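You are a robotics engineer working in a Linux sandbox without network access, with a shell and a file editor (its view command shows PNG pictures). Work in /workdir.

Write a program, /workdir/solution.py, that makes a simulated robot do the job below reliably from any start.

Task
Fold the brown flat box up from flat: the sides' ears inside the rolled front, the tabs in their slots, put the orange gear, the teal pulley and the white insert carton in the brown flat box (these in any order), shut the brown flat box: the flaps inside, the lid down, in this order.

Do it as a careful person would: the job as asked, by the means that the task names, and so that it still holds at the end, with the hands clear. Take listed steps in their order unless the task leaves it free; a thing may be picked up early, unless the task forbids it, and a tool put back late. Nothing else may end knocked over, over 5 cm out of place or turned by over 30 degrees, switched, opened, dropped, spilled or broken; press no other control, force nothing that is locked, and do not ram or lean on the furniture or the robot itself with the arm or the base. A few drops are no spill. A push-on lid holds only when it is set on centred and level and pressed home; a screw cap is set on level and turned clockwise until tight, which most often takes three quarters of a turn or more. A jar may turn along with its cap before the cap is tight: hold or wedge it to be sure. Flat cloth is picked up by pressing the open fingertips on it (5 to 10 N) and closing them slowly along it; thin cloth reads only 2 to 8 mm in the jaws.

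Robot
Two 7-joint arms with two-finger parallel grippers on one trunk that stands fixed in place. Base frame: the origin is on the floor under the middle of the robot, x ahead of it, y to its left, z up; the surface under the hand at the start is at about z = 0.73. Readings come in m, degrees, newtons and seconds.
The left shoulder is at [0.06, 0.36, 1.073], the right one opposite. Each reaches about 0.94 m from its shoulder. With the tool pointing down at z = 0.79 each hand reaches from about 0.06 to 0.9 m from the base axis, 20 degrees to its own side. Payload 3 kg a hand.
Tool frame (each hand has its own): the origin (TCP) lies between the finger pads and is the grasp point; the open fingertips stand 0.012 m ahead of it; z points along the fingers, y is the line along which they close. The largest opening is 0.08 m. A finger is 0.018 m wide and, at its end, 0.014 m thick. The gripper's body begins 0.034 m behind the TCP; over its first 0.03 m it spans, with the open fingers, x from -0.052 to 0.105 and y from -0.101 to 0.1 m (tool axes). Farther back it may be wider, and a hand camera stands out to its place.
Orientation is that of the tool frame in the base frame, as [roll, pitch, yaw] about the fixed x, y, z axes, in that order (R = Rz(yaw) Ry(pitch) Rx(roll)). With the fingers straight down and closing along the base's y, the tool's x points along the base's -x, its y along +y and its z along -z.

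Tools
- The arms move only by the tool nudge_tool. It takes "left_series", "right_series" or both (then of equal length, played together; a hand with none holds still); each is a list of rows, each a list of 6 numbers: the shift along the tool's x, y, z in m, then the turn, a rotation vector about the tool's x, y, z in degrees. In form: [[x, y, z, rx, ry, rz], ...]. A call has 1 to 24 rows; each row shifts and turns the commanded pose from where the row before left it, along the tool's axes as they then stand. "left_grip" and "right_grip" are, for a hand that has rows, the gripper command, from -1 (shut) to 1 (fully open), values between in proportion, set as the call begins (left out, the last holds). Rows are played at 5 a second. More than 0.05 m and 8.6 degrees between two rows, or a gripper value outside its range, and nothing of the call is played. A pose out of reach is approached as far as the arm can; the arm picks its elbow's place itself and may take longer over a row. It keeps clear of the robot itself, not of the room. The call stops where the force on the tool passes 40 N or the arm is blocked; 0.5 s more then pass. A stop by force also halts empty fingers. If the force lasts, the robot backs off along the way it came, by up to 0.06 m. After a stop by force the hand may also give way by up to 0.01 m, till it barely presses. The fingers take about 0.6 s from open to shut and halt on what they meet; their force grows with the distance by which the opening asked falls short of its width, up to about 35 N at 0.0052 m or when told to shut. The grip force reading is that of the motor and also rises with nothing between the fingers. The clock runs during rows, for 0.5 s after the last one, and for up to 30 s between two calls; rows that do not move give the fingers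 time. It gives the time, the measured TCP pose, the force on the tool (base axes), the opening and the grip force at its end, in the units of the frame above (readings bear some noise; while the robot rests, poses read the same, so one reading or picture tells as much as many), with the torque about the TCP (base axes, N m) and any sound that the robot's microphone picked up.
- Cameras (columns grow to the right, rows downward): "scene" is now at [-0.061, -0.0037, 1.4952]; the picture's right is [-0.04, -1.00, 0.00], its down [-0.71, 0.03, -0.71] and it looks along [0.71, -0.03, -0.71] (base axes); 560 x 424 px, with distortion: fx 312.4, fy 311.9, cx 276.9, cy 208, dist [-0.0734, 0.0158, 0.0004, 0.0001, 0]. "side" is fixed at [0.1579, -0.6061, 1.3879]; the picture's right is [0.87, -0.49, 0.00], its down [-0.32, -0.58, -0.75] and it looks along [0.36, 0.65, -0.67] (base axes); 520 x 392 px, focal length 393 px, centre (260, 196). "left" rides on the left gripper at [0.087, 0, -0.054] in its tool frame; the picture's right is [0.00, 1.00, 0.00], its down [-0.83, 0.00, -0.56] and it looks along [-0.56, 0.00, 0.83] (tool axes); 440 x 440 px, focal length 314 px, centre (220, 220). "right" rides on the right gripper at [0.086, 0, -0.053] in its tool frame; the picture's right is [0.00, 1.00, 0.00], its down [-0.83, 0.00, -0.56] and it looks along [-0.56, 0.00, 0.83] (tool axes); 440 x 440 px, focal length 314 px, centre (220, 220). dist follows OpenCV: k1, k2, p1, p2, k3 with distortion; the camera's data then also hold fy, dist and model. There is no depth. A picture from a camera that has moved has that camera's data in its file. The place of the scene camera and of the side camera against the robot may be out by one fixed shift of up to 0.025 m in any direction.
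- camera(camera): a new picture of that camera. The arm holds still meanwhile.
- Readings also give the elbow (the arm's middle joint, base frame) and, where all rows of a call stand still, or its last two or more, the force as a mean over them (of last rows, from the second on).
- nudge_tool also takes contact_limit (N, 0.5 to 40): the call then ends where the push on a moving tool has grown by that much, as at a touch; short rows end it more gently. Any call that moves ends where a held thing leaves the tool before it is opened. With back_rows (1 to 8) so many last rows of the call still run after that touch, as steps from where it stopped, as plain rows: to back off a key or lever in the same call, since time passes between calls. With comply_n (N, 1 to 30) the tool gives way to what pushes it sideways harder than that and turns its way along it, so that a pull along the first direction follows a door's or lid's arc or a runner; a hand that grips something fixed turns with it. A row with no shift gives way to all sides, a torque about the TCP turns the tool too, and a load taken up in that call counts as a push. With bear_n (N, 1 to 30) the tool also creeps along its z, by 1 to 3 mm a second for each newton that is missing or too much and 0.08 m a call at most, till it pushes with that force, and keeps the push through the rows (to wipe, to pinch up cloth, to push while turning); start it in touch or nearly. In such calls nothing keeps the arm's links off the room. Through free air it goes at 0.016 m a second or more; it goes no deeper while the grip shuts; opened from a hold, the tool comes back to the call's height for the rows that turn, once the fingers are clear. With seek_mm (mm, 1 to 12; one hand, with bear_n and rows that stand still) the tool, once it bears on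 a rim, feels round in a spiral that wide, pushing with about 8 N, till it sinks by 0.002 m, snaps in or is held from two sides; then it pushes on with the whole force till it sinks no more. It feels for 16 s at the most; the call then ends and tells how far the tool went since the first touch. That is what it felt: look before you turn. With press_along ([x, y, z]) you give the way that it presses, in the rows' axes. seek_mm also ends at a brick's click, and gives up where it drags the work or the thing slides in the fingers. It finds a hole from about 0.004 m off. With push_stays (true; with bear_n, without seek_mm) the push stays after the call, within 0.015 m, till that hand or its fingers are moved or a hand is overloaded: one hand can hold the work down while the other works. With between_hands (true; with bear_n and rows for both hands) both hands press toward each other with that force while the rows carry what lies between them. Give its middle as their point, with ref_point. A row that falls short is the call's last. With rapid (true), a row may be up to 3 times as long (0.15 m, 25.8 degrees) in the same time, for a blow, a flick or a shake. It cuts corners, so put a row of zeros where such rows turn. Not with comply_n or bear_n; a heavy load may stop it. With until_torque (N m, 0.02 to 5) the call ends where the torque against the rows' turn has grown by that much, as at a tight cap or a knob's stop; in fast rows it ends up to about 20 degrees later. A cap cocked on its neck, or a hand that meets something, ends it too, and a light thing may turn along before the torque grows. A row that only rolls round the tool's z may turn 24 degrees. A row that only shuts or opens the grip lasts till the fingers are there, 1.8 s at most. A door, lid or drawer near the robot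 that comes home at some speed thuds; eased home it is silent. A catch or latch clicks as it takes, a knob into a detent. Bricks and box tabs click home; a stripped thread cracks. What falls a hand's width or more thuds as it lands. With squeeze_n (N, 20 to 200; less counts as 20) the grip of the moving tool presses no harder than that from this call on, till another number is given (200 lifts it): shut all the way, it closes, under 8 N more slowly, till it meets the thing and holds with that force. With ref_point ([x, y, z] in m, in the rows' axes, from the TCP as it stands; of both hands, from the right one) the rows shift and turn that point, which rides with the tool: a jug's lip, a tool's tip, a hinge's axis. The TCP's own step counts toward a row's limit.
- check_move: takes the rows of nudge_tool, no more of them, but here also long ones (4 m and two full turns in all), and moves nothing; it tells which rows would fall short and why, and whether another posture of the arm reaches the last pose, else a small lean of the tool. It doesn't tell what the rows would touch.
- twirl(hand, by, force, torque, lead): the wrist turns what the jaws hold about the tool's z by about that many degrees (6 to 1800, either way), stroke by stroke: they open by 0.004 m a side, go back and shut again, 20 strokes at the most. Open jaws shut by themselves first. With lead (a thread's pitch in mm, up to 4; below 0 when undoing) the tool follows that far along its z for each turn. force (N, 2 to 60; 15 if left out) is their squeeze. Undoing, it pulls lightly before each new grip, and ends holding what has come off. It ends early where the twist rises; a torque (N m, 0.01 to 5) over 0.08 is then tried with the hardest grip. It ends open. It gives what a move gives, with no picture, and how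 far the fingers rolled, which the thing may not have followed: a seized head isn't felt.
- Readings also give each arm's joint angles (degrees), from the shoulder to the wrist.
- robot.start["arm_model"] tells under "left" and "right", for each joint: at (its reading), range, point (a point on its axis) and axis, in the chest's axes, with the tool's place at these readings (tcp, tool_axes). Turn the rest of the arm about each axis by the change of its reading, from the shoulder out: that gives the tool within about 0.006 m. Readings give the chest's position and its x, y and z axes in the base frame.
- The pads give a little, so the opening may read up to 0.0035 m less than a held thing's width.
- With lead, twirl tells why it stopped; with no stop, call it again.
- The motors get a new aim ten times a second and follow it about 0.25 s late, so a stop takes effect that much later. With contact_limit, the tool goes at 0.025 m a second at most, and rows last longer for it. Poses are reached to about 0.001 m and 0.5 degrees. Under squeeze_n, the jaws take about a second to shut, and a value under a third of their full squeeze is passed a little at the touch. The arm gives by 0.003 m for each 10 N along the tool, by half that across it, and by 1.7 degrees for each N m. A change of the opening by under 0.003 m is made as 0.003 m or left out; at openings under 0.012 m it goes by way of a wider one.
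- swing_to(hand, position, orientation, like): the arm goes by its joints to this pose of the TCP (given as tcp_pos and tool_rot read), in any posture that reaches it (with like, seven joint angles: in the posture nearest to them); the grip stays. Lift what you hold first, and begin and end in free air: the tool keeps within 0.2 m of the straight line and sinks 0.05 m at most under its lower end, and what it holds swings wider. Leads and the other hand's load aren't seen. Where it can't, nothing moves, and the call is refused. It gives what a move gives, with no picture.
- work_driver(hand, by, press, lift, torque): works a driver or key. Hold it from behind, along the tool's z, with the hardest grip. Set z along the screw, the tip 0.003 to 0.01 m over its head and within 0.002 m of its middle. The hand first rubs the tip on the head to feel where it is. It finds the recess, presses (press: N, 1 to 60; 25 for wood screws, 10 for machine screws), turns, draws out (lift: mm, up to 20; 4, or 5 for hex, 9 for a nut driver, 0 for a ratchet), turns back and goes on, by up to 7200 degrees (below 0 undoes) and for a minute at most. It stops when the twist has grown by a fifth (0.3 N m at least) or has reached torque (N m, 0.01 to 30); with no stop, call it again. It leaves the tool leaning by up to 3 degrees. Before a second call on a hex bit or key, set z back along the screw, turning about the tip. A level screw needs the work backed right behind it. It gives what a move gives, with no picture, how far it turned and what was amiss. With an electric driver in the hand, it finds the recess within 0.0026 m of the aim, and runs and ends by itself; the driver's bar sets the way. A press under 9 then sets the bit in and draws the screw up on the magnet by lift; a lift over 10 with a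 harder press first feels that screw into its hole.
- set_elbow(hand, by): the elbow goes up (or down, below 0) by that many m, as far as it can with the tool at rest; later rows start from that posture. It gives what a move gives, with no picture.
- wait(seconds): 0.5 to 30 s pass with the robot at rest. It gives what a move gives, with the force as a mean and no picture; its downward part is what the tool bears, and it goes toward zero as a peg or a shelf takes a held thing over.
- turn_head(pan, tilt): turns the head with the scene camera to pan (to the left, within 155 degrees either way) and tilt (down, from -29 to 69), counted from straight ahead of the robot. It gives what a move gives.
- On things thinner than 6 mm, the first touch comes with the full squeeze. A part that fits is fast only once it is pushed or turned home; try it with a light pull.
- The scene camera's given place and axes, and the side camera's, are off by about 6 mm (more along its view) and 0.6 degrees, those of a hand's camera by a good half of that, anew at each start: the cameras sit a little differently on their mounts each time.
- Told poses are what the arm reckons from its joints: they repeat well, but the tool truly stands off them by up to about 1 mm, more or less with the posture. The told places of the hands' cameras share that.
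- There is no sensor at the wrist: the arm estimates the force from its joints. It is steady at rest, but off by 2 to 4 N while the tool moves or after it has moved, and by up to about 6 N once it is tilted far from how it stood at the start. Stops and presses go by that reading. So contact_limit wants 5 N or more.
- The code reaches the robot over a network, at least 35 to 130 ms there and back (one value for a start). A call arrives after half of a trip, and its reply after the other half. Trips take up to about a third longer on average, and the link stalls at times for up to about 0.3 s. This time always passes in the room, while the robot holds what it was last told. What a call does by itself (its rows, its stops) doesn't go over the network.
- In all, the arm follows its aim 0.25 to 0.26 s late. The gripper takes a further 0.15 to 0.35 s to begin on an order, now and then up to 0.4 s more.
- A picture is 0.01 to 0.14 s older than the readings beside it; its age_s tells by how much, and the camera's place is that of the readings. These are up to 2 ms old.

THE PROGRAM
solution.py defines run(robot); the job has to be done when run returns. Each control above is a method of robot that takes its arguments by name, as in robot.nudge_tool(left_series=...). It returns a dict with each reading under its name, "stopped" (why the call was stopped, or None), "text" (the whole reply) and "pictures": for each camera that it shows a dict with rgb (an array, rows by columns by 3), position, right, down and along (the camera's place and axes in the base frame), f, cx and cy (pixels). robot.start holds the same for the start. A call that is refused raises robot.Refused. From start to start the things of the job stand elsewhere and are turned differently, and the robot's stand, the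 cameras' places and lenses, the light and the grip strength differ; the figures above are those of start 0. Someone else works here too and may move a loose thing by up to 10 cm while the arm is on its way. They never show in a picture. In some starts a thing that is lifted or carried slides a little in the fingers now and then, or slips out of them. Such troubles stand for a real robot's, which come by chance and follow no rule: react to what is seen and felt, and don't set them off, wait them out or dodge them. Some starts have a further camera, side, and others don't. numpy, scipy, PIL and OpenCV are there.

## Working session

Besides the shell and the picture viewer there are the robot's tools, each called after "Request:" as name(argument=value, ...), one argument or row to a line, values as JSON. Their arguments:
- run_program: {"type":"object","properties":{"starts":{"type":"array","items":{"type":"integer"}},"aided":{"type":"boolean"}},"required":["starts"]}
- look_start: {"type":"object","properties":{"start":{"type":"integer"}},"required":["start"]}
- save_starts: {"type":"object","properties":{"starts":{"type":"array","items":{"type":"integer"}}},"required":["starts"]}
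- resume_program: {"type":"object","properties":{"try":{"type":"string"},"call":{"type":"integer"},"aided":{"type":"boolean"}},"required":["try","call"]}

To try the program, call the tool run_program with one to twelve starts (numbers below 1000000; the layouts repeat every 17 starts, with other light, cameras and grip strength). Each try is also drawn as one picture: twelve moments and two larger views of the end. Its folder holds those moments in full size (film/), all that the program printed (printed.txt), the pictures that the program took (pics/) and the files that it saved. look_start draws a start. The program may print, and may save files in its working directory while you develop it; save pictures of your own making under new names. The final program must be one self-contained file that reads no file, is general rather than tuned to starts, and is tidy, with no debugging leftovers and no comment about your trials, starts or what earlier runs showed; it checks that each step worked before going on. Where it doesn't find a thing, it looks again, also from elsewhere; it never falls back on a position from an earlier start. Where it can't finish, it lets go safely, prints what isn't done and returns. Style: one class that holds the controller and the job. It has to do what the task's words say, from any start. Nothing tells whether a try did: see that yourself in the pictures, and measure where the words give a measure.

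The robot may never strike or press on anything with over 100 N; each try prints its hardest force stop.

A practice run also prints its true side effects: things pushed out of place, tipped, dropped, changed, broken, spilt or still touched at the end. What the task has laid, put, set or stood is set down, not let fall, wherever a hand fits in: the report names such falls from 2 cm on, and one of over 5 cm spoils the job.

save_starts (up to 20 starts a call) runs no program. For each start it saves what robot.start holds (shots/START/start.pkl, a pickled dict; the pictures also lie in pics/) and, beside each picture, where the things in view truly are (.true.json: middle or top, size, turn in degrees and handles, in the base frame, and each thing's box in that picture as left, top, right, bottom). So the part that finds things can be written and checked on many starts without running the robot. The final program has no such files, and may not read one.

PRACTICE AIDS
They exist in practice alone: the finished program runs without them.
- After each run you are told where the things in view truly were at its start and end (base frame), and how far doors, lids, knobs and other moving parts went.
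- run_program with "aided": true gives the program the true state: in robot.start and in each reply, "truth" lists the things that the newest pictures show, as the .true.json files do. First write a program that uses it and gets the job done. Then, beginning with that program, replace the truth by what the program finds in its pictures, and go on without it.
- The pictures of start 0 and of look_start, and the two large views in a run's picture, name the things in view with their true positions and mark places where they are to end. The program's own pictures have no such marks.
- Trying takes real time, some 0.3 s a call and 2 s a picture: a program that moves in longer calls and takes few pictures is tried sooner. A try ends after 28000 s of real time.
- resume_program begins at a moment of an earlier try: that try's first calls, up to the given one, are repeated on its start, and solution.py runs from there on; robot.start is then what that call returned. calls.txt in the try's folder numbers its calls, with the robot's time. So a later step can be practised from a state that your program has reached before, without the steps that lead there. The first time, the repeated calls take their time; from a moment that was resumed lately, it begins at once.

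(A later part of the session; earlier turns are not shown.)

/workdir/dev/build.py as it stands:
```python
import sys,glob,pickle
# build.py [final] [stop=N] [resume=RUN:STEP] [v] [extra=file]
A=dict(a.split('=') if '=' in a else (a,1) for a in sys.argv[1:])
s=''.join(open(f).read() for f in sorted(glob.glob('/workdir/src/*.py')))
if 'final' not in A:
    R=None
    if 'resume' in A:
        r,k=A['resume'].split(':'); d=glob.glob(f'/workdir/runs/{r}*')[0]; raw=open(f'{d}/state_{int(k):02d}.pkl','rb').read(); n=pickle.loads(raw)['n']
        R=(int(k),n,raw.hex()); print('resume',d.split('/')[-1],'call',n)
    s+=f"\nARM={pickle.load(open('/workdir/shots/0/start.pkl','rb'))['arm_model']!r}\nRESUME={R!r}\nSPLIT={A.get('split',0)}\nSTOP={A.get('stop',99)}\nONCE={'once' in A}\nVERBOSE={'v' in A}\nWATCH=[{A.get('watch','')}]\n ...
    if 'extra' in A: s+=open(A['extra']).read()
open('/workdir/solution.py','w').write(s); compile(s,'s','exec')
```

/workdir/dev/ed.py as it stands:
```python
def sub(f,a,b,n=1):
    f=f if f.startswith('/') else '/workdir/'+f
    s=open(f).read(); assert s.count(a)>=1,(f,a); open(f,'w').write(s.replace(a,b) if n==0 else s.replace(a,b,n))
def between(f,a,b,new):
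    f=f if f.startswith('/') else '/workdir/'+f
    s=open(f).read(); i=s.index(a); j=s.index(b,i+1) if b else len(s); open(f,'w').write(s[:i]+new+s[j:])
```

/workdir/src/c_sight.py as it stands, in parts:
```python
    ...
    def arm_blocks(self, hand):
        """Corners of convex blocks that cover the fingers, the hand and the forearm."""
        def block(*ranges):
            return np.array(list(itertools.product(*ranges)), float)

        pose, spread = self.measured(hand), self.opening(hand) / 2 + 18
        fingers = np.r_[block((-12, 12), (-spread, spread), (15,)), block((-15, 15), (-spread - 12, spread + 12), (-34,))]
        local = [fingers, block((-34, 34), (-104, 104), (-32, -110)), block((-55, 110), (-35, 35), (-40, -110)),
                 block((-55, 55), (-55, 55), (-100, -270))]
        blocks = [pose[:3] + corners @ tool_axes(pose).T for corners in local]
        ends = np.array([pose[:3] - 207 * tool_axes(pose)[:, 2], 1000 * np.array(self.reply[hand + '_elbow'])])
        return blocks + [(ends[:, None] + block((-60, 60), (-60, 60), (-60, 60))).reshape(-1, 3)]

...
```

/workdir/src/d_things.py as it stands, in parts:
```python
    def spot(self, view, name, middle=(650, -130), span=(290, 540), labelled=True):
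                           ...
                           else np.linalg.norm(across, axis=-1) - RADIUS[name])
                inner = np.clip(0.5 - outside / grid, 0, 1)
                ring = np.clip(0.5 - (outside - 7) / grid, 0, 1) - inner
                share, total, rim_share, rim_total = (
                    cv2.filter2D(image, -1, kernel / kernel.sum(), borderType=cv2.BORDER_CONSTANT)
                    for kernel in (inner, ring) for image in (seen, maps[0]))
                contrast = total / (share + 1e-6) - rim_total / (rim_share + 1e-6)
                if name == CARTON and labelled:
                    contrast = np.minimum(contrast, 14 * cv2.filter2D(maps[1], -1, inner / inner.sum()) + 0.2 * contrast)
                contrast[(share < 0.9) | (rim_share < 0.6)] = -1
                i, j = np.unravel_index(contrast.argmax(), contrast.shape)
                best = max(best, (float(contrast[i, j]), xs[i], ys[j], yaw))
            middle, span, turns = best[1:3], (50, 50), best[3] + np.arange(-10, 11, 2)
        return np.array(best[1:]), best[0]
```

```bash
cd /workdir && python3 - <<'E'
exec(open('/workdir/dev/ed.py').read())
sub('src/c_sight.py',"""        fingers = np.r_[block((-12, 12), (-spread, spread), (15,)), block((-15, 15), (-spread - 12, spread + 12), (-34,))]
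""","""        fingers = np.r_[block((-12, 12), (-spread, spread), (15,)),
                        block((-15, 15), (-spread - 12, spread + 12), (-34,))]
""")
sub('src/d_things.py',"""                    contrast = np.minimum(contrast, 14 * cv2.filter2D(maps[1], -1, inner / inner.sum()) + 0.2 * contrast)
""","""                    label = cv2.filter2D(maps[1], -1, inner / inner.sum())
                    contrast = np.minimum(contrast, 14 * label + 0.2 * contrast)
""")
E
cp -r src bak/src_077; python3 dev/build.py final; awk 'length>120{print FILENAME": "FNR": "length}' solution.py; grep -n "^$" solution.py | awk -F: 'NR>1 && $1==p+1 {print "double blank at", $1} {p=$1}'
```

```text
double blank at 31
double blank at 35
double blank at 39
double blank at 44
double blank at 48
double blank at 52
double blank at 80
double blank at 94
double blank at 957
double blank at 1083
double blank at 1280
```

Request:
run_program(
  starts=[200,201,202,203,204,205],
)

```text
start 200: the program ran to its end; ended at 899 s after 489 calls; force stops 0; side effects: none; picture: runs/077_start200/film.png
truly, at the start (base frame, m): brown flat box middle [0.539, -0.155, 0.731], turned -178.0 degrees; orange gear middle [0.538, 0.103, 0.741], turned -95.0 degrees; brown flat box inside top [0.539, -0.157, 0.733], turned -178.0 degrees; teal pulley middle [0.692, 0.058, 0.74], turned 108.0 degrees; white insert carton middle [0.767, 0.013, 0.74], turned -2.0 degrees; brown flat box right back ear middle [0.43, -0.27, 0.731], turned to 0.0 degrees (shut 90.0, open 0.0); brown flat box back wall middle [0.542, -0.268, 0.731], turned to -0.0 degrees (shut 90.0, open 0.0); brown flat box right side middle [0.427, -0.159, 0.731], turned to 0.0 degrees (shut 90.0, open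 0.0); brown flat box right lid wing middle [0.444, -0.381, 0.731], turned to 0.0 degrees (shut 90.0, open 0.0); brown flat box lid middle [0.546, -0.375, 0.731], turned to 0.0 degrees (shut 90.0, open 0.0); brown flat box left back ear middle [0.654, -0.264, 0.731], turned to 0.0 degrees (shut 90.0, open 0.0); brown flat box left lid wing middle [0.647, -0.375, 0.731], turned to 0.0 degrees (shut 90.0, open 0.0); brown flat box left side middle [0.651, -0.152, 0.731], turned to 0.0 degrees (shut 90.0, open 0.0); brown flat box right front ear middle [0.424, -0.046, 0.731], turned to -0.0 degrees (shut 90.0, open 0.0); brown flat box front wall middle [0.536, -0.043, 0.731], turned to -0.0 degrees (shut 90.0, open 0.0); brown flat box lid flap middle [0.549, -0.477, 0.731], turned to 0.0 degrees (shut 90.0, open 0.0)
truly, at the end (base frame, m): brown flat box middle [0.56, -0.09, 0.731], turned -180.0 degrees; orange gear middle [0.529, -0.117, 0.744], turned -64.0 degrees; brown flat box inside top [0.56, -0.091, 0.733], turned -180.0 degrees; teal pulley middle [0.594, -0.118, 0.743], turned 120.0 degrees; white insert carton middle [0.56, -0.065, 0.743], turned -90.0 degrees; brown flat box right back ear middle [0.503, -0.173, 0.757], turned to 89.5 degrees (shut 90.0, open 0.0); brown flat box back wall middle [0.561, -0.177, 0.757], turned to 87.6 degrees (shut 90.0, open 0.0); brown flat box left back ear middle [0.619, -0.172, 0.757], turned to 89.7 degrees (shut 90.0, open 0.0)
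truly, parts that move: brown flat box right back ear turns from 90 (shut) to 0 (open) degrees: 0 at the start, -9.8 to 146.6 on the way, 89.5 at the end; brown flat box back wall turns from 90 (shut) to 0 (open) degrees: -0 at the start, -1.5 to 90.5 on the way, 87.6 at the end; brown flat box right side turns from 90 (shut) to 0 (open) degrees: 0 at the start, 0 to 140.7 on the way, 89.9 at the end; brown flat box right lid wing turns from 90 (shut) to 0 (open) degrees: 0 at the start, 0 to 156.3 on the way, 92.4 at the end; brown flat box lid turns from 90 (shut) to 0 (open) degrees: 0 at the start, 0 to 92.9 on the way, 92.9 at the end; brown flat box left back ear turns from 90 (shut) to 0 (open) degrees: 0 at the start, -6.1 to 145 on the way, 89.7 at the end; brown flat box left lid wing turns from 90 (shut) to 0 (open) degrees: 0 at the start, 0 to 153.8 on the way, 90.7 at the end; brown flat box left side turns from 90 (shut) to 0 (open) degrees: 0 at the start, 0 to 138.6 on the way, 89.3 at the end

start 201: the program ran to its end; ended at 330 s after 170 calls; force stops 1, the hardest at 48 N; side effects: none; picture: runs/077_start201/film.png
truly, at the start (base frame, m): brown flat box middle [0.632, -0.194, 0.731], turned -142.0 degrees; orange gear middle [0.524, 0.032, 0.741], turned 58.0 degrees; brown flat box inside top [0.633, -0.196, 0.733], turned -142.0 degrees; teal pulley middle [0.618, 0.049, 0.74], turned 85.0 degrees; white insert carton middle [0.694, 0.065, 0.74], turned -51.0 degrees; brown flat box right side middle [0.543, -0.263, 0.731], turned to 0.0 degrees (shut 90.0, open 0.0); brown flat box right front ear middle [0.474, -0.174, 0.731], turned to -0.0 degrees (shut 90.0, open 0.0); brown flat box right back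 ear middle [0.612, -0.351, 0.731], turned to 0.0 degrees (shut 90.0, open 0.0); brown flat box front wall middle [0.563, -0.106, 0.731], turned to -0.0 degrees (shut 90.0, open 0.0); brown flat box left front ear middle [0.651, -0.037, 0.731], turned to -0.0 degrees (shut 90.0, open 0.0); brown flat box wall top middle [0.545, -0.083, 0.731], turned to -0.0 degrees (shut 90.0, open 0.0); brown flat box inner wall middle [0.527, -0.06, 0.731], turned to -0.0 degrees (shut 90.0, open 0.0); brown flat box back wall middle [0.701, -0.283, 0.731], turned to -0.0 degrees (shut 90.0, open 0.0); brown flat box right lid wing middle [0.688, -0.432, 0.731], turned to 0.0 degrees (shut 90.0, open 0.0); brown flat box left side middle [0.72, -0.125, 0.731], turned to 0.0 degrees (shut 90.0, open 0.0); brown flat box lid middle [0.766, -0.367, 0.731], turned to 0.0 degrees (shut 90.0, open 0.0)
truly, at the end (base frame, m): brown flat box middle [0.592, -0.204, 0.732], turned 178.0 degrees; orange gear middle [0.524, 0.032, 0.741], turned 58.0 degrees; brown flat box inside top [0.592, -0.206, 0.733], turned 178.0 degrees; teal pulley middle [0.629, 0.07, 0.74], turned 100.0 degrees; white insert carton middle [0.694, 0.065, 0.74], turned -51.0 degrees; brown flat box right lid wing middle [0.483, -0.423, 0.732], turned to 0.0 degrees (shut 90.0, open 0.0); brown flat box lid flap middle [0.582, -0.526, 0.732], turned to 0.0 degrees (shut 90.0, open 0.0); brown flat box lid middle [0.585, -0.423, 0.732], turned to -0.0 degrees (shut 90.0, open 0.0); brown flat box right back ear middle [0.486, -0.313, 0.751], turned to -0.0 degrees (shut 90.0, open 0.0); brown flat box back wall middle [0.589, -0.316, 0.732], turned to 0.0 degrees (shut 90.0, open 0.0); brown flat box left lid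 wing middle [0.687, -0.43, 0.732], turned to 0.1 degrees (shut 90.0, open 0.0); brown flat box right side middle [0.489, -0.201, 0.751], turned to 49.7 degrees (shut 90.0, open 0.0); brown flat box left back ear middle [0.701, -0.32, 0.732], turned to 0.0 degrees (shut 90.0, open 0.0)
truly, parts that move: brown flat box right side turns from 90 (shut) to 0 (open) degrees: 0 at the start, 0 to 89.6 on the way, 49.7 at the end; brown flat box right front ear turns from 90 (shut) to 0 (open) degrees: -0 at the start, -2.7 to -0 on the way, -1.3 at the end; brown flat box right back ear turns from 90 (shut) to 0 (open) degrees: 0 at the start, 0 to 0 on the way, -0 at the end; brown flat box front wall turns from 90 (shut) to 0 (open) degrees: -0 at the start, -0 to 0.1 on the way, 0 at the end; brown flat box left front ear turns from 90 (shut) to 0 (open) degrees: -0 at the start, -0 to 0.1 on the way, 0.1 at the end; brown flat box wall top turns from 90 (shut) to 0 (open) degrees: -0 at the start, -0 to -0 on the way, -0 at the end; brown flat box inner wall turns from 90 (shut) to 0 (open) degrees: -0 at the start, -0 to -0 on the way, 0 at the end; brown flat box back wall turns from 90 (shut) to 0 (open) degrees: -0 at the start, -0.1 to -0 on the way, 0 at the end
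Trouble: stopped in row 1 (right hand): the force on the tool passed its limit at 48 N (the readings are from after the stop); the commanded pose is now the measured one
Trouble: the near wall is not between the fingers
Trouble: the near wall is not between the fingers
Not done: the blank brought within reach; the near side raised; the far side raised; the far side folded up; the near side folded up; the far back ear folded in; the near back ear folded in; the far front ear folded in; the near front ear folded in; the front raised; the front rolled over and its tabs in their slots; the things found again; the tray brought within reach; the orange gear put in; the teal pulley put in; the white insert carton put in; the box placed for shutting; the near flap bent; the far flap bent; the front flap bent; the lid raised; the flaps inside and the lid down

start 202: the program ran to its end; ended at 921 s after 512 calls; force stops 0; side effects: none; picture: runs/077_start202/film.png
truly, at the start (base frame, m): brown flat box middle [0.656, -0.003, 0.731], turned 159.0 degrees; orange gear middle [0.603, 0.249, 0.741], turned 93.0 degrees; brown flat box inside top [0.656, -0.005, 0.733], turned 159.0 degrees; teal pulley middle [0.763, 0.27, 0.74], turned 96.0 degrees; white insert carton middle [0.854, 0.154, 0.74], turned -45.0 degrees; brown flat box right back ear middle [0.512, -0.068, 0.731], turned to 0.0 degrees (shut 90.0, open 0.0); brown flat box back wall middle [0.617, -0.108, 0.731], turned to -0.0 degrees (shut 90.0, open 0.0); brown flat box right lid wing middle [0.483, -0.176, 0.731], turned to 0.0 degrees (shut 90.0, open 0.0); brown flat box lid middle [0.579, -0.208, 0.731], turned to -0.0 degrees (shut 90.0, open 0.0); brown flat box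 right side middle [0.551, 0.036, 0.731], turned to 0.0 degrees (shut 90.0, open 0.0); brown flat box right front ear middle [0.591, 0.142, 0.731], turned to -0.0 degrees (shut 90.0, open 0.0); brown flat box left back ear middle [0.722, -0.147, 0.731], turned to 0.0 degrees (shut 90.0, open 0.0); brown flat box left lid wing middle [0.673, -0.247, 0.731], turned to 0.0 degrees (shut 90.0, open 0.0); brown flat box lid flap middle [0.543, -0.304, 0.731], turned to 0.0 degrees (shut 90.0, open 0.0); brown flat box left side middle [0.761, -0.043, 0.731], turned to 0.0 degrees (shut 90.0, open 0.0); brown flat box front wall middle [0.696, 0.102, 0.731], turned to -0.0 degrees (shut 90.0, open 0.0)
truly, at the end (base frame, m): brown flat box middle [0.666, 0.023, 0.731], turned 180.0 degrees; orange gear middle [0.633, -0.005, 0.744], turned 122.0 degrees; brown flat box inside top [0.666, 0.021, 0.733], turned 180.0 degrees; teal pulley middle [0.701, -0.006, 0.743], turned 125.0 degrees; white insert carton middle [0.667, 0.053, 0.743], turned 179.0 degrees; brown flat box right front ear middle [0.609, 0.107, 0.757], turned to 89.6 degrees (shut 90.0, open 0.0); brown flat box wall top middle [0.666, 0.106, 0.783], turned to 79.9 degrees (shut 90.0, open 0.0); brown flat box front wall middle [0.666, 0.11, 0.757], turned to 89.5 degrees (shut 90.0, open 0.0); brown flat box inner wall middle [0.666, 0.102, 0.759], turned to 99.2 degrees (shut 90.0, open 0.0); brown flat box lid flap middle [0.666, 0.098, 0.759], turned to 86.5 degrees (shut 90.0, open 0.0)
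truly, parts that move: brown flat box right back ear turns from 90 (shut) to 0 (open) degrees: 0 at the start, -6.8 to 143.9 on the way, 89.4 at the end; brown flat box back wall turns from 90 (shut) to 0 (open) degrees: -0 at the start, -2.1 to 90.5 on the way, 87.6 at the end; brown flat box right lid wing turns from 90 (shut) to 0 (open) degrees: 0 at the start, 0 to 155.5 on the way, 91.8 at the end; brown flat box lid turns from 90 (shut) to 0 (open) degrees: -0 at the start, -0.5 to 93.3 on the way, 93.3 at the end; brown flat box right side turns from 90 (shut) to 0 (open) degrees: 0 at the start, 0 to 139 on the way, 89.6 at the end; brown flat box right front ear turns from 90 (shut) to 0 (open) degrees: -0 at the start, -6.6 to 147.1 on the way, 89.6 at the end; brown flat box left back ear turns from 90 (shut) to 0 (open) degrees: 0 at the start, -7 to 146 on the way, 89.7 at the end; brown flat box left lid wing turns from 90 (shut) to 0 (open) degrees: 0 at the start, 0 to 155.8 on the way, 91.8 at the end

start 203: the program ran to its end; ended at 871 s after 487 calls; force stops 0; side effects: none; picture: runs/077_start203/film.png
truly, at the start (base frame, m): brown flat box middle [0.603, -0.142, 0.731], turned 173.0 degrees; orange gear middle [0.456, 0.08, 0.741], turned 141.0 degrees; brown flat box inside top [0.603, -0.144, 0.733], turned 173.0 degrees; teal pulley middle [0.537, 0.15, 0.74], turned 23.0 degrees; white insert carton middle [0.752, 0.084, 0.74], turned -104.0 degrees; brown flat box right back ear middle [0.478, -0.239, 0.731], turned to 0.0 degrees (shut 90.0, open 0.0); brown flat box inner wall middle [0.624, 0.026, 0.731], turned to -0.0 degrees (shut 90.0, open 0.0); brown flat box right lid wing middle [0.474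, -0.35, 0.731], turned to 0.0 degrees (shut 90.0, open 0.0); brown flat box back wall middle [0.589, -0.254, 0.731], turned to -0.0 degrees (shut 90.0, open 0.0); brown flat box wall top middle [0.621, -0.002, 0.731], turned to -0.0 degrees (shut 90.0, open 0.0); brown flat box right side middle [0.492, -0.128, 0.731], turned to 0.0 degrees (shut 90.0, open 0.0); brown flat box right front ear middle [0.506, -0.017, 0.731], turned to -0.0 degrees (shut 90.0, open 0.0); brown flat box lid middle [0.576, -0.36, 0.731], turned to 0.0 degrees (shut 90.0, open 0.0); brown flat box front wall middle [0.617, -0.031, 0.731], turned to -0.0 degrees (shut 90.0, open 0.0); brown flat box lid flap middle [0.563, -0.461, 0.731], turned to 0.0 degrees (shut 90.0, open 0.0); brown flat box left back ear middle [0.7, -0.267, 0.731], turned to 0.0 degrees (shut 90.0, open 0.0)
truly, at the end (base frame, m): brown flat box middle [0.572, -0.075, 0.731], turned 180.0 degrees; orange gear middle [0.54, -0.103, 0.744], turned 170.0 degrees; brown flat box inside top [0.572, -0.076, 0.733], turned 180.0 degrees; teal pulley middle [0.606, -0.103, 0.743], turned 53.0 degrees; white insert carton middle [0.573, -0.047, 0.743], turned -90.0 degrees; brown flat box right back ear middle [0.513, -0.158, 0.757], turned to 89.4 degrees (shut 90.0, open 0.0); brown flat box back wall middle [0.572, -0.162, 0.757], turned to 87.5 degrees (shut 90.0, open 0.0); brown flat box left back ear middle [0.63, -0.158, 0.757], turned to 89.7 degrees (shut 90.0, open 0.0)
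truly, parts that move: brown flat box right back ear turns from 90 (shut) to 0 (open) degrees: 0 at the start, -9 to 146.5 on the way, 89.4 at the end; brown flat box inner wall turns from 90 (shut) to 0 (open) degrees: -0 at the start, -0.1 to 122.7 on the way, 99.5 at the end; brown flat box right lid wing turns from 90 (shut) to 0 (open) degrees: 0 at the start, 0 to 156.1 on the way, 92.2 at the end; brown flat box back wall turns from 90 (shut) to 0 (open) degrees: -0 at the start, -2.6 to 90.5 on the way, 87.5 at the end; brown flat box wall top turns from 90 (shut) to 0 (open) degrees: -0 at the start, -0.1 to 80.3 on the way, 79.5 at the end; brown flat box right side turns from 90 (shut) to 0 (open) degrees: 0 at the start, 0 to 140.3 on the way, 89.3 at the end; brown flat box right front ear turns from 90 (shut) to 0 (open) degrees: -0 at the start, -8.7 to 147.6 on the way, 89.6 at the end; brown flat box lid turns from 90 (shut) to 0 (open) degrees: 0 at the start, -0.6 to 92.5 on the way, 92.5 at the end

start 204: the program ran to its end; ended at 871 s after 473 calls; force stops 0; side effects: none; picture: runs/077_start204/film.png
truly, at the start (base frame, m): brown flat box middle [0.545, -0.052, 0.731], turned 163.0 degrees; orange gear middle [0.502, 0.215, 0.741], turned 60.0 degrees; brown flat box inside top [0.544, -0.054, 0.733], turned 163.0 degrees; teal pulley middle [0.651, 0.231, 0.74], turned 124.0 degrees; white insert carton middle [0.733, 0.132, 0.74], turned -92.0 degrees; brown flat box right front ear middle [0.471, 0.088, 0.731], turned to -0.0 degrees (shut 90.0, open 0.0); brown flat box back wall middle [0.511, -0.16, 0.731], turned to -0.0 degrees (shut 90.0, open 0.0); brown flat box inner wall middle [0.595,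 0.109, 0.731], turned to -0.0 degrees (shut 90.0, open 0.0); brown flat box left back ear middle [0.618, -0.193, 0.731], turned to 0.0 degrees (shut 90.0, open 0.0); brown flat box wall top middle [0.587, 0.082, 0.731], turned to -0.0 degrees (shut 90.0, open 0.0); brown flat box lid middle [0.479, -0.262, 0.731], turned to -0.0 degrees (shut 90.0, open 0.0); brown flat box front wall middle [0.578, 0.055, 0.731], turned to -0.0 degrees (shut 90.0, open 0.0); brown flat box right back ear middle [0.404, -0.126, 0.731], turned to 0.0 degrees (shut 90.0, open 0.0); brown flat box left lid wing middle [0.575, -0.295, 0.731], turned to 0.0 degrees (shut 90.0, open 0.0); brown flat box left side middle [0.652, -0.086, 0.731], turned to 0.0 degrees (shut 90.0, open 0.0); brown flat box right lid wing middle [0.381, -0.234, 0.731], turned to 0.0 degrees (shut 90.0, open 0.0)
truly, at the end (base frame, m): brown flat box middle [0.571, -0.06, 0.731], turned 178.0 degrees; orange gear middle [0.54, -0.087, 0.744], turned 89.0 degrees; brown flat box inside top [0.571, -0.062, 0.733], turned 178.0 degrees; teal pulley middle [0.604, -0.09, 0.743], turned 153.0 degrees; white insert carton middle [0.573, -0.033, 0.743], turned -91.0 degrees; brown flat box right back ear middle [0.51, -0.141, 0.757], turned to 89.7 degrees (shut 90.0, open 0.0); brown flat box back wall middle [0.568, -0.147, 0.757], turned to 87.6 degrees (shut 90.0, open 0.0); brown flat box wall top middle [0.574, 0.024, 0.783], turned to 80.0 degrees (shut 90.0, open 0.0); brown flat box right front ear middle [0.516, 0.025, 0.757], turned to 89.6 degrees (shut 90.0, open 0.0)
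truly, parts that move: brown flat box right front ear turns from 90 (shut) to 0 (open) degrees: -0 at the start, -10.1 to 146.6 on the way, 89.6 at the end; brown flat box back wall turns from 90 (shut) to 0 (open) degrees: -0 at the start, -1.2 to 90.5 on the way, 87.6 at the end; brown flat box inner wall turns from 90 (shut) to 0 (open) degrees: -0 at the start, -0 to 123.4 on the way, 99.1 at the end; brown flat box left back ear turns from 90 (shut) to 0 (open) degrees: 0 at the start, -6.1 to 146.6 on the way, 89.7 at the end; brown flat box wall top turns from 90 (shut) to 0 (open) degrees: -0 at the start, -0.2 to 81.1 on the way, 80 at the end; brown flat box lid turns from 90 (shut) to 0 (open) degrees: -0 at the start, -0.6 to 93.5 on the way, 93.5 at the end; brown flat box front wall turns from 90 (shut) to 0 (open) degrees: -0 at the start, -1.3 to 91.8 on the way, 89.5 at the end; brown flat box right back ear turns from 90 (shut) to 0 (open) degrees: 0 at the start, -10.3 to 146.9 on the way, 89.7 at the end

start 205: the program ran to its end; ended at 1025 s after 580 calls; force stops 2, the hardest at 40 N; side effects: none; picture: runs/077_start205/film.png
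truly, at the start (base frame, m): brown flat box middle [0.62, -0.158, 0.731], turned -145.0 degrees; orange gear middle [0.499, 0.086, 0.741], turned 84.0 degrees; brown flat box inside top [0.621, -0.159, 0.733], turned -145.0 degrees; teal pulley middle [0.592, 0.116, 0.74], turned 136.0 degrees; white insert carton middle [0.673, 0.108, 0.74], turned -111.0 degrees; brown flat box right back ear middle [0.592, -0.313, 0.731], turned to 0.0 degrees (shut 90.0, open 0.0); brown flat box right side middle [0.528, -0.222, 0.731], turned to 0.0 degrees (shut 90.0, open 0.0); brown flat box back wall middle [0.684, -0.25, 0.731], turned to -0.0 degrees (shut 90.0, open 0.0); brown flat box right lid wing middle [0.664, -0.398, 0.731], turned to 0.0 degrees (shut 90.0, open 0.0); brown flat box right front ear middle [0.464, -0.129, 0.731], turned to -0.0 degrees (shut 90.0, open 0.0); brown flat box lid middle [0.746, -0.337, 0.731], turned to 0.0 degrees (shut 90.0, open 0.0); brown flat box front wall middle [0.556, -0.065, 0.731], turned to -0.0 degrees (shut 90.0, open 0.0); brown flat box left back ear middle [0.776, -0.185, 0.731], turned to 0.0 degrees (shut 90.0, open 0.0); brown flat box wall top middle [0.539, -0.042, 0.731], turned to -0.0 degrees (shut 90.0, open 0.0); brown flat box left side middle [0.712, -0.093, 0.731], turned to 0.0 degrees (shut 90.0, open 0.0); brown flat box left lid wing middle [0.831, -0.282, 0.731], turned to 0.0 degrees (shut 90.0, open 0.0)
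truly, at the end (base frame, m): brown flat box middle [0.571, -0.077, 0.731], turned 180.0 degrees; orange gear middle [0.539, -0.105, 0.744], turned 113.0 degrees; brown flat box inside top [0.571, -0.078, 0.733], turned 180.0 degrees; teal pulley middle [0.607, -0.106, 0.743], turned 166.0 degrees; white insert carton middle [0.572, -0.05, 0.743], turned -90.0 degrees; brown flat box right back ear middle [0.513, -0.16, 0.757], turned to 89.5 degrees (shut 90.0, open 0.0); brown flat box back wall middle [0.571, -0.164, 0.757], turned to 87.5 degrees (shut 90.0, open 0.0); brown flat box left back ear middle [0.629, -0.16, 0.757], turned to 89.6 degrees (shut 90.0, open 0.0)
truly, parts that move: brown flat box right back ear turns from 90 (shut) to 0 (open) degrees: 0 at the start, -8.3 to 145.9 on the way, 89.5 at the end; brown flat box right side turns from 90 (shut) to 0 (open) degrees: 0 at the start, 0 to 140 on the way, 89.9 at the end; brown flat box back wall turns from 90 (shut) to 0 (open) degrees: -0 at the start, -1.5 to 90.5 on the way, 87.5 at the end; brown flat box right lid wing turns from 90 (shut) to 0 (open) degrees: 0 at the start, 0 to 155.7 on the way, 91.9 at the end; brown flat box right front ear turns from 90 (shut) to 0 (open) degrees: -0 at the start, -8.1 to 146.5 on the way, 89.6 at the end; brown flat box lid turns from 90 (shut) to 0 (open) degrees: 0 at the start, 0 to 92.6 on the way, 92.6 at the end; brown flat box front wall turns from 90 (shut) to 0 (open) degrees: -0 at the start, -0.5 to 92 on the way, 89.5 at the end; brown flat box left back ear turns from 90 (shut) to 0 (open) degrees: 0 at the start, -6.8 to 145 on the way, 89.6 at the end
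Trouble: stopped in row 15 (left hand): the force on the tool passed its limit at 40 N (the readings are from after the stop); the commanded pose is now the measured one
Trouble: stopped in row 4 (left hand): the force on the tool passed its limit at 40 N (the readings are from after the stop); the commanded pose is now the measured one
```

View /workdir/runs/077_start201/film.png

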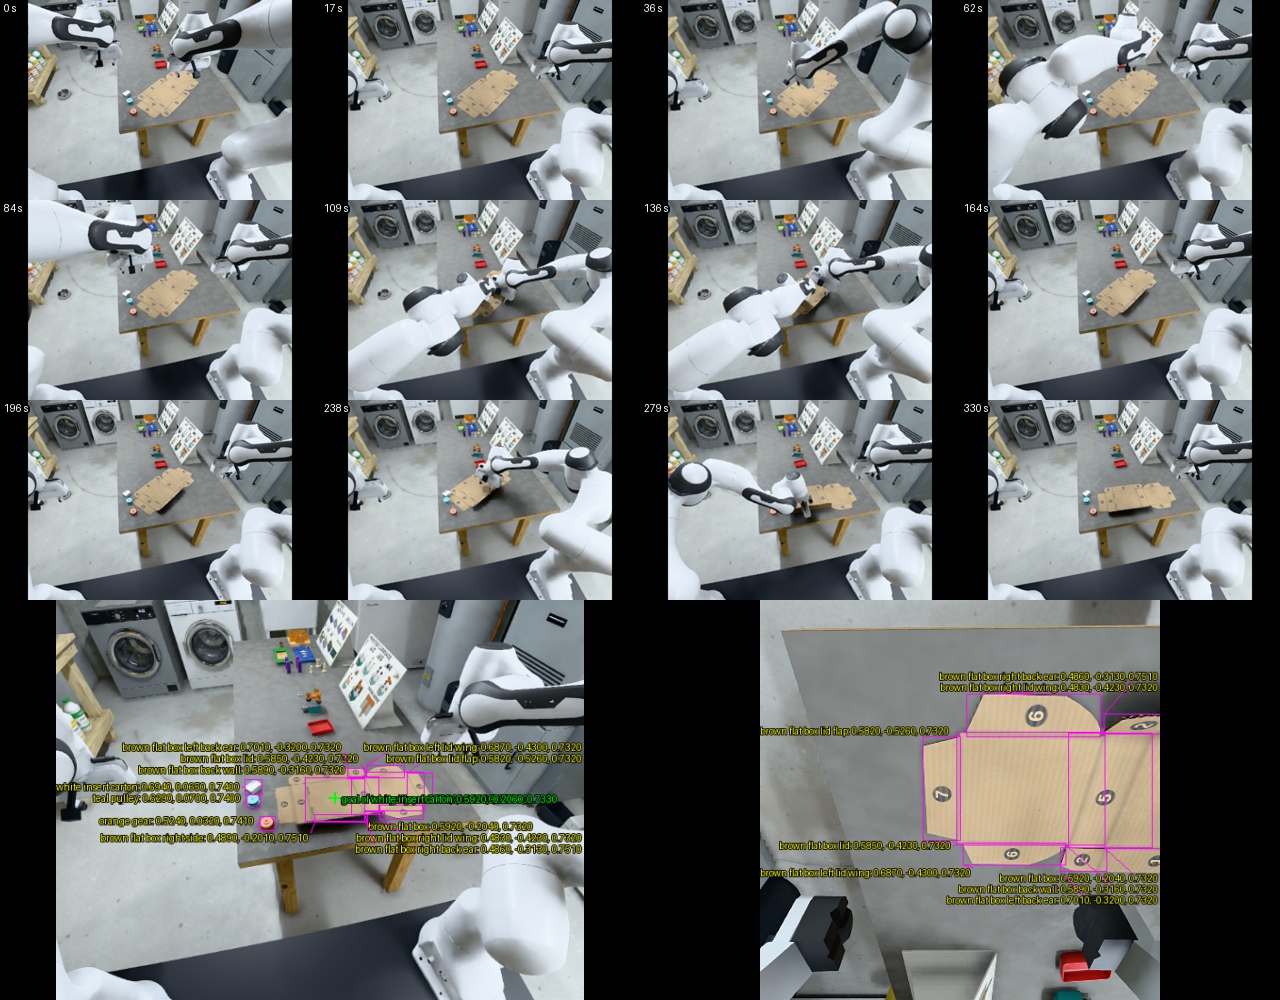

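```bash
cd /workdir; ls runs/077_start201 runs/077_start201/pics; cut -c1-230 runs/077_start201/calls.txt | sed -n 28,175p
```

```text
runs/077_start201:
calls.txt
film
film.png
pics
printed.txt
solution.py

runs/077_start201/pics:
000_left.json
000_left.png
000_right.json
000_right.png
000_scene.json
000_scene.png
000_side.json
000_side.png
009_scene.json
009_scene.png
010_scene.json
010_scene.png
021_right.json
021_right.png
025_right.json
025_right.png
029_right.json
029_right.png
034_left.json
034_left.png
038_left.json
038_left.png
042_left.json
042_left.png
049_scene.json
049_scene.png
053_left.json
053_left.png
056_left.json
056_left.png
067_right.json
067_right.png
088_right.json
088_right.png
110_scene.json
110_scene.png
129_scene.json
129_scene.png
146_scene.json
146_scene.png
162_right.json
162_right.png
179_left.json
179_left.png
196_left.json
196_left.png
28 61.7 s wait
29 61.8 s camera
30 65.8 s nudge_tool
31 67.1 s wait
32 67.2 s camera
33 70.9 s nudge_tool
34 73.4 s swing_to
35 74.8 s nudge_tool
36 76.2 s nudge_tool
37 77.0 s nudge_tool
38 77.1 s camera
39 84.5 s nudge_tool
40 85.5 s wait
41 85.6 s camera
42 87.7 s nudge_tool
43 88.8 s wait
44 88.9 s camera
45 92.3 s nudge_tool
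46 93.3 s nudge_tool
47 94.5 s nudge_tool
48 95.7 s nudge_tool
49 96.7 s nudge_tool
50 97.5 s nudge_tool
51 101.5 s nudge_tool
52 102.6 s wait
53 102.7 s camera
54 104.9 s nudge_tool
55 106.7 s nudge_tool
56 107.8 s nudge_tool
57 109.0 s nudge_tool
58 109.8 s nudge_tool
59 111.2 s nudge_tool
60 116.6 s nudge_tool
61 117.8 s nudge_tool
62 119.0 s nudge_tool
63 120.6 s nudge_tool
64 122.4 s nudge_tool
65 127.8 s nudge_tool
66 129.2 s nudge_tool
67 129.9 s nudge_tool
68 132.3 s nudge_tool
69 133.4 s wait
70 133.4 s camera
71 135.9 s nudge_tool
72 137.0 s nudge_tool
73 139.8 s nudge_tool
74 140.9 s wait
75 143.3 s nudge_tool
76 144.8 s nudge_tool
77 146.1 s nudge_tool
78 147.3 s nudge_tool
79 148.3 s nudge_tool
80 149.5 s nudge_tool
81 150.2 s nudge_tool
82 151.4 s nudge_tool
83 152.6 s nudge_tool
84 155.6 s nudge_tool
85 158.3 s swing_to
86 159.7 s nudge_tool
87 163.9 s nudge_tool
88 164.3 s camera
89 171.6 s nudge_tool
90 172.6 s nudge_tool
91 175.4 s nudge_tool
92 176.5 s wait
93 178.8 s nudge_tool
94 179.8 s nudge_tool
95 181.4 s nudge_tool
96 182.2 s nudge_tool
97 183.4 s nudge_tool
98 185.1 s nudge_tool
99 186.1 s nudge_tool
100 188.0 s nudge_tool
101 189.2 s nudge_tool
102 193.6 s nudge_tool
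103 195.4 s swing_to
104 195.5 s camera
105 203.2 s nudge_tool
106 204.2 s nudge_tool
107 206.9 s nudge_tool
108 208.0 s wait
109 210.4 s nudge_tool
110 211.2 s nudge_tool
111 213.0 s nudge_tool
112 213.8 s nudge_tool
113 215.7 s nudge_tool
114 217.1 s nudge_tool
115 218.2 s nudge_tool
116 219.4 s nudge_tool
117 221.4 s nudge_tool
118 225.6 s nudge_tool
119 225.6 s camera
120 234.0 s nudge_tool
121 235.0 s nudge_tool
122 237.8 s nudge_tool
123 238.9 s wait
124 241.3 s nudge_tool
125 242.1 s nudge_tool
126 243.7 s nudge_tool
127 244.4 s nudge_tool
128 249.2 s nudge_tool
129 251.2 s nudge_tool
130 252.2 s nudge_tool
131 254.5 s nudge_tool
132 255.6 s wait
133 255.7 s camera
134 259.7 s nudge_tool
135 263.4 s nudge_tool
136 264.4 s nudge_tool
137 267.2 s nudge_tool
138 268.3 s wait
139 270.7 s nudge_tool
140 271.7 s nudge_tool
141 273.6 s nudge_tool
142 274.4 s nudge_tool
143 279.2 s nudge_tool
144 281.4 s nudge_tool
145 282.4 s nudge_tool
146 284.7 s nudge_tool
147 285.8 s wait
148 285.9 s camera
149 290.7 s nudge_tool
150 295.1 s nudge_tool
151 296.8 s nudge_tool
152 299.6 s nudge_tool
153 300.7 s wait
154 303.3 s nudge_tool
155 304.3 s nudge_tool
156 306.1 s nudge_tool
157 307.6 s nudge_tool
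158 312.5 s nudge_tool
159 314.8 s nudge_tool
160 315.8 s nudge_tool
161 317.5 s nudge_tool
162 318.6 s wait
163 318.7 s camera
164 323.3 s nudge_tool
165 324.1 s nudge_tool
166 325.3 s nudge_tool
167 326.0 s nudge_tool
168 327.2 s nudge_tool
169 328.4 s nudge_tool
170 329.6 s nudge_tool
```

```bash
cd /workdir && python3 dev/build.py stop=3 watch=2 v && sed -n 80,120p dev/dbg.py; python3 - <<'E'
import cv2,numpy as np
ims=[cv2.resize(cv2.imread(f'runs/077_start201/pics/{n}.png'),(440,440)) for n in ('088_right','162_right','179_left','196_left')]
sc=[cv2.resize(cv2.imread(f'runs/077_start201/pics/{n}_scene.png')[120:330,130:410],(587,440)) for n in ('110','129','146')]
cv2.imwrite('v/m.png',np.vstack([np.hstack(ims),np.hstack(sc)[:,:1760]]))
E
cut -c1-100 runs/077_start205/calls.txt | wc -l
```

```text
        if RESUME:
            aim = s.aim; s.__dict__.update(pickle.loads(bytes.fromhex(RESUME[2]))); skip = RESUME[0]; s.arm_model = s.arm_model or ARM; s.grey = {k: np.r_[g, 4.6][:3].astype(np.float32) for k, g in s.grey.items()}
        for k, (goal, step) in enumerate(s.steps()):
            if k < skip: continue
            if k >= STOP: break
            s.k = k
            pickle.dump(s.state(), open('state_%02d.pkl' % k, 'wb'))
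            log(k, goal, 'call', s.n, 't %.0f' % s.reply['time'])
            def wrapped():
                try: ok = step()
                except RuntimeError as e: log('   TROUBLE', s.n, str(e)[:80]); raise
                if not ok: log('   FAILED', s.n)
                return ok
            if ONCE:
                try: ok = wrapped()
                except RuntimeError: ok = False
            else: ok = s.attempt(wrapped)
            if not ok: log('GIVE UP'); break
        if k == 23 and ok:
            s.picture('scene'); log('   shut', s.T['lid']['now'] if 'lid' in s.T else None); s.call('wait', seconds=20)
        s.picture('scene'); s.new = PANELS; log('END', s.n, 't %.0f' % s.reply['time'], s.truth())
def run(robot):
    try: Dbg(robot).work()
    except Exception: log(traceback.format_exc()[-900:])
580
```

View /workdir/v/m.png

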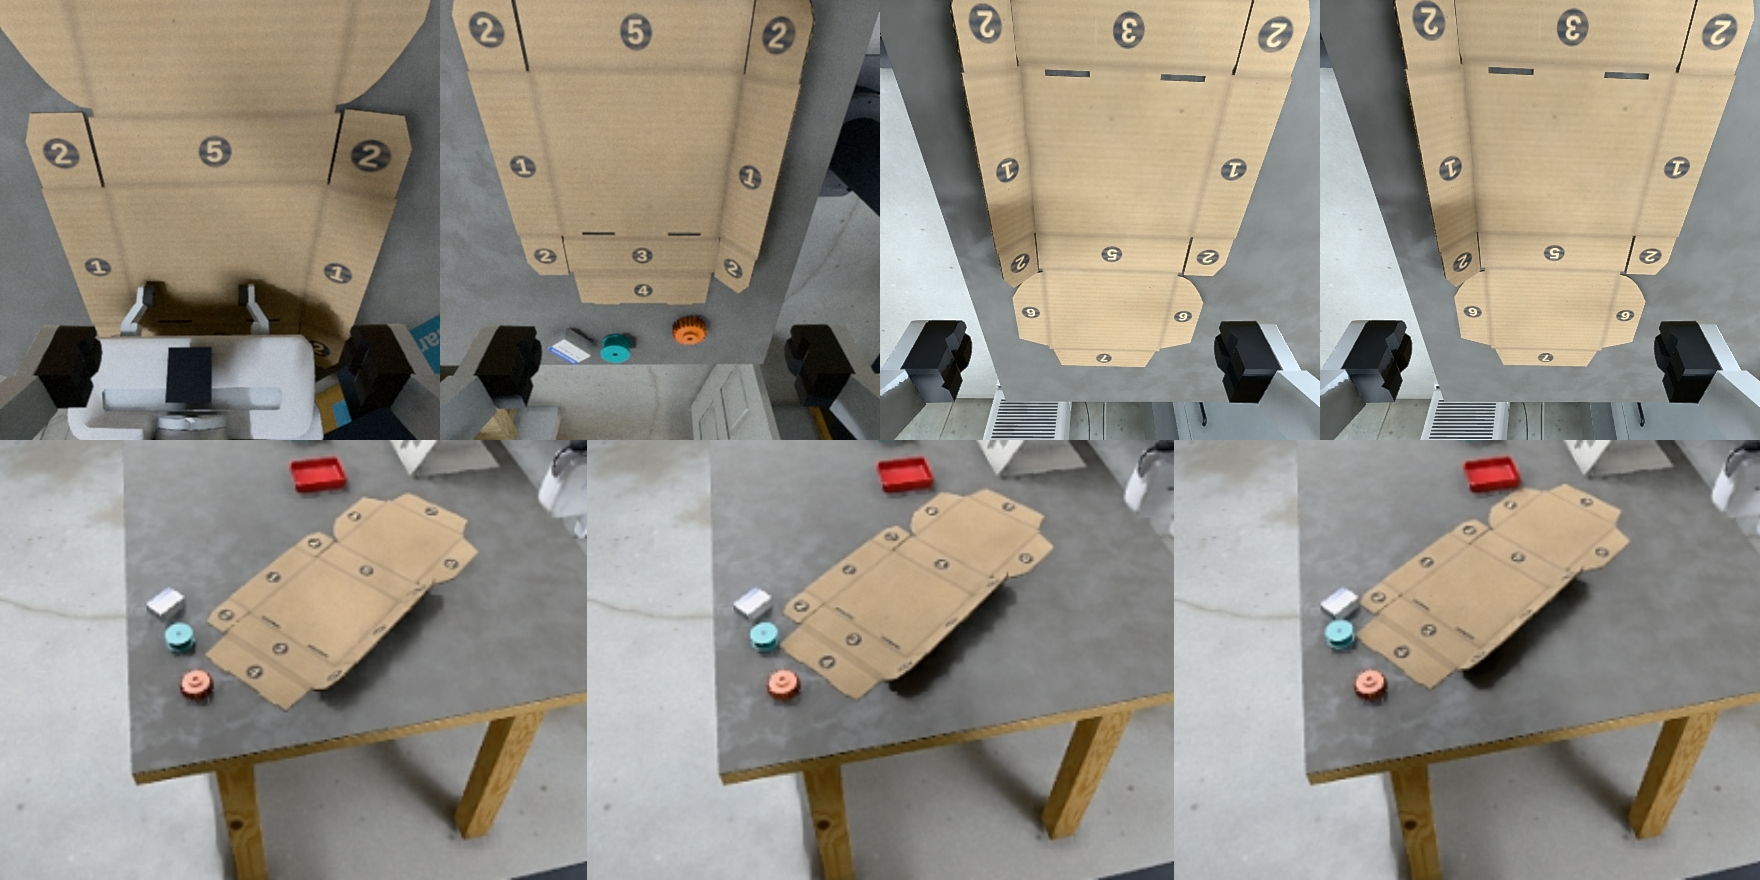

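Request:
run_program(
  starts=[201,205],
  aided=true,
)

```text
start 201: the program ran to its end; ended at 291 s after 240 calls; force stops 2, the hardest at 40 N; side effects: none; picture: runs/078_start201/film.png
truly, at the start (base frame, m): brown flat box middle [0.632, -0.194, 0.731], turned -142.0 degrees; orange gear middle [0.524, 0.032, 0.741], turned 58.0 degrees; brown flat box inside top [0.633, -0.196, 0.733], turned -142.0 degrees; teal pulley middle [0.618, 0.049, 0.74], turned 85.0 degrees; white insert carton middle [0.694, 0.065, 0.74], turned -51.0 degrees; brown flat box right side middle [0.543, -0.263, 0.731], turned to 0.0 degrees (shut 90.0, open 0.0); brown flat box right front ear middle [0.474, -0.174, 0.731], turned to -0.0 degrees (shut 90.0, open 0.0); brown flat box right back ear middle [0.612, -0.351, 0.731], turned to 0.0 degrees (shut 90.0, open 0.0); brown flat box front wall middle [0.563, -0.106, 0.731], turned to -0.0 degrees (shut 90.0, open 0.0); brown flat box left front ear middle [0.651, -0.037, 0.731], turned to -0.0 degrees (shut 90.0, open 0.0); brown flat box wall top middle [0.545, -0.083, 0.731], turned to -0.0 degrees (shut 90.0, open 0.0); brown flat box inner wall middle [0.527, -0.06, 0.731], turned to -0.0 degrees (shut 90.0, open 0.0); brown flat box back wall middle [0.701, -0.283, 0.731], turned to -0.0 degrees (shut 90.0, open 0.0); brown flat box right lid wing middle [0.688, -0.432, 0.731], turned to 0.0 degrees (shut 90.0, open 0.0); brown flat box left side middle [0.72, -0.125, 0.731], turned to 0.0 degrees (shut 90.0, open 0.0); brown flat box lid middle [0.766, -0.367, 0.731], turned to 0.0 degrees (shut 90.0, open 0.0)
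truly, at the end (base frame, m): brown flat box middle [0.583, -0.205, 0.732], turned 178.0 degrees; orange gear middle [0.524, 0.032, 0.741], turned 58.0 degrees; brown flat box inside top [0.583, -0.207, 0.733], turned 178.0 degrees; teal pulley middle [0.618, 0.049, 0.74], turned 85.0 degrees; white insert carton middle [0.694, 0.065, 0.74], turned -51.0 degrees; brown flat box right lid wing middle [0.475, -0.425, 0.732], turned to 0.0 degrees (shut 90.0, open 0.0); brown flat box lid flap middle [0.574, -0.527, 0.732], turned to 0.0 degrees (shut 90.0, open 0.0); brown flat box lid middle [0.577, -0.425, 0.731], turned to 0.0 degrees (shut 90.0, open 0.0); brown flat box right back ear middle [0.478, -0.314, 0.751], turned to 0.0 degrees (shut 90.0, open 0.0); brown flat box back wall middle [0.58, -0.318, 0.732], turned to -0.0 degrees (shut 90.0, open 0.0); brown flat box left lid wing middle [0.679, -0.431, 0.732], turned to 0.5 degrees (shut 90.0, open 0.0); brown flat box right side middle [0.48, -0.203, 0.752], turned to 51.5 degrees (shut 90.0, open 0.0); brown flat box left back ear middle [0.692, -0.32, 0.732], turned to 0.3 degrees (shut 90.0, open 0.0); brown flat box left side middle [0.695, -0.208, 0.732], turned to 0.6 degrees (shut 90.0, open 0.0)
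truly, parts that move: brown flat box right side turns from 90 (shut) to 0 (open) degrees: 0 at the start, 0 to 90 on the way, 51.5 at the end; brown flat box right front ear turns from 90 (shut) to 0 (open) degrees: -0 at the start, -0.8 to -0 on the way, -0.8 at the end; brown flat box right back ear turns from 90 (shut) to 0 (open) degrees: 0 at the start, 0 to 0 on the way, 0 at the end; brown flat box front wall turns from 90 (shut) to 0 (open) degrees: -0 at the start, -0 to 0.1 on the way, -0 at the end; brown flat box left front ear turns from 90 (shut) to 0 (open) degrees: -0 at the start, -0 to 0.1 on the way, 0.1 at the end; brown flat box wall top turns from 90 (shut) to 0 (open) degrees: -0 at the start, -0 to -0 on the way, -0 at the end; brown flat box inner wall turns from 90 (shut) to 0 (open) degrees: -0 at the start, -0 to -0 on the way, -0 at the end; brown flat box back wall turns from 90 (shut) to 0 (open) degrees: -0 at the start, -0 to -0 on the way, -0 at the end
Trouble: stopped in row 15 (left hand): the force on the tool passed its limit at 40 N (the readings are from after the stop); the commanded pose is now the measured one
Trouble: stopped in row 20 (left hand): the force on the tool passed its limit at 40 N (the readings are from after the stop); the commanded pose is now the measured one

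start 205: the program ran to its end; ended at 247 s after 210 calls; force stops 2, the hardest at 40 N; side effects: none; picture: runs/078_start205/film.png
truly, at the start (base frame, m): brown flat box middle [0.62, -0.158, 0.731], turned -145.0 degrees; orange gear middle [0.499, 0.086, 0.741], turned 84.0 degrees; brown flat box inside top [0.621, -0.159, 0.733], turned -145.0 degrees; teal pulley middle [0.592, 0.116, 0.74], turned 136.0 degrees; white insert carton middle [0.673, 0.108, 0.74], turned -111.0 degrees; brown flat box right back ear middle [0.592, -0.313, 0.731], turned to 0.0 degrees (shut 90.0, open 0.0); brown flat box right side middle [0.528, -0.222, 0.731], turned to 0.0 degrees (shut 90.0, open 0.0); brown flat box back wall middle [0.684, -0.25, 0.731], turned to -0.0 degrees (shut 90.0, open 0.0); brown flat box right lid wing middle [0.664, -0.398, 0.731], turned to 0.0 degrees (shut 90.0, open 0.0); brown flat box right front ear middle [0.464, -0.129, 0.731], turned to -0.0 degrees (shut 90.0, open 0.0); brown flat box lid middle [0.746, -0.337, 0.731], turned to 0.0 degrees (shut 90.0, open 0.0); brown flat box front wall middle [0.556, -0.065, 0.731], turned to -0.0 degrees (shut 90.0, open 0.0); brown flat box left back ear middle [0.776, -0.185, 0.731], turned to 0.0 degrees (shut 90.0, open 0.0); brown flat box wall top middle [0.539, -0.042, 0.731], turned to -0.0 degrees (shut 90.0, open 0.0); brown flat box left side middle [0.712, -0.093, 0.731], turned to 0.0 degrees (shut 90.0, open 0.0); brown flat box left lid wing middle [0.831, -0.282, 0.731], turned to 0.0 degrees (shut 90.0, open 0.0)
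truly, at the end (base frame, m): brown flat box middle [0.596, -0.171, 0.732], turned 179.0 degrees; orange gear middle [0.499, 0.086, 0.741], turned 84.0 degrees; brown flat box inside top [0.596, -0.173, 0.733], turned 179.0 degrees; teal pulley middle [0.592, 0.116, 0.74], turned 136.0 degrees; white insert carton middle [0.673, 0.108, 0.74], turned -111.0 degrees; brown flat box right lid wing middle [0.492, -0.393, 0.732], turned to 0.0 degrees (shut 90.0, open 0.0); brown flat box lid flap middle [0.593, -0.493, 0.731], turned to 0.0 degrees (shut 90.0, open 0.0); brown flat box lid middle [0.594, -0.39, 0.731], turned to 0.0 degrees (shut 90.0, open 0.0); brown flat box right back ear middle [0.492, -0.282, 0.751], turned to 0.0 degrees (shut 90.0, open 0.0); brown flat box left lid wing middle [0.695, -0.395, 0.732], turned to 0.4 degrees (shut 90.0, open 0.0); brown flat box back wall middle [0.595, -0.283, 0.732], turned to -0.0 degrees (shut 90.0, open 0.0); brown flat box right side middle [0.493, -0.17, 0.752], turned to 51.3 degrees (shut 90.0, open 0.0); brown flat box left back ear middle [0.707, -0.284, 0.732], turned to 0.1 degrees (shut 90.0, open 0.0)
truly, parts that move: brown flat box right back ear turns from 90 (shut) to 0 (open) degrees: 0 at the start, 0 to 0 on the way, 0 at the end; brown flat box right side turns from 90 (shut) to 0 (open) degrees: 0 at the start, 0 to 90.2 on the way, 51.3 at the end; brown flat box back wall turns from 90 (shut) to 0 (open) degrees: -0 at the start, -0 to -0 on the way, -0 at the end; brown flat box right lid wing turns from 90 (shut) to 0 (open) degrees: 0 at the start, 0 to 0 on the way, 0 at the end; brown flat box right front ear turns from 90 (shut) to 0 (open) degrees: -0 at the start, -0 to -0 on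 the way, 0 at the end; brown flat box lid turns from 90 (shut) to 0 (open) degrees: 0 at the start, 0 to 0 on the way, 0 at the end; brown flat box front wall turns from 90 (shut) to 0 (open) degrees: -0 at the start, -0 to 0.2 on the way, 0.1 at the end; brown flat box left back ear turns from 90 (shut) to 0 (open) degrees: 0 at the start, 0 to 0.1 on the way, 0.1 at the end
Trouble: stopped in row 18 (left hand): the force on the tool passed its limit at 40 N (the readings are from after the stop); the commanded pose is now the measured one
Trouble: stopped in row 4 (left hand): the force on the tool passed its limit at 40 N (the readings are from after the stop); the commanded pose is now the measured one
```

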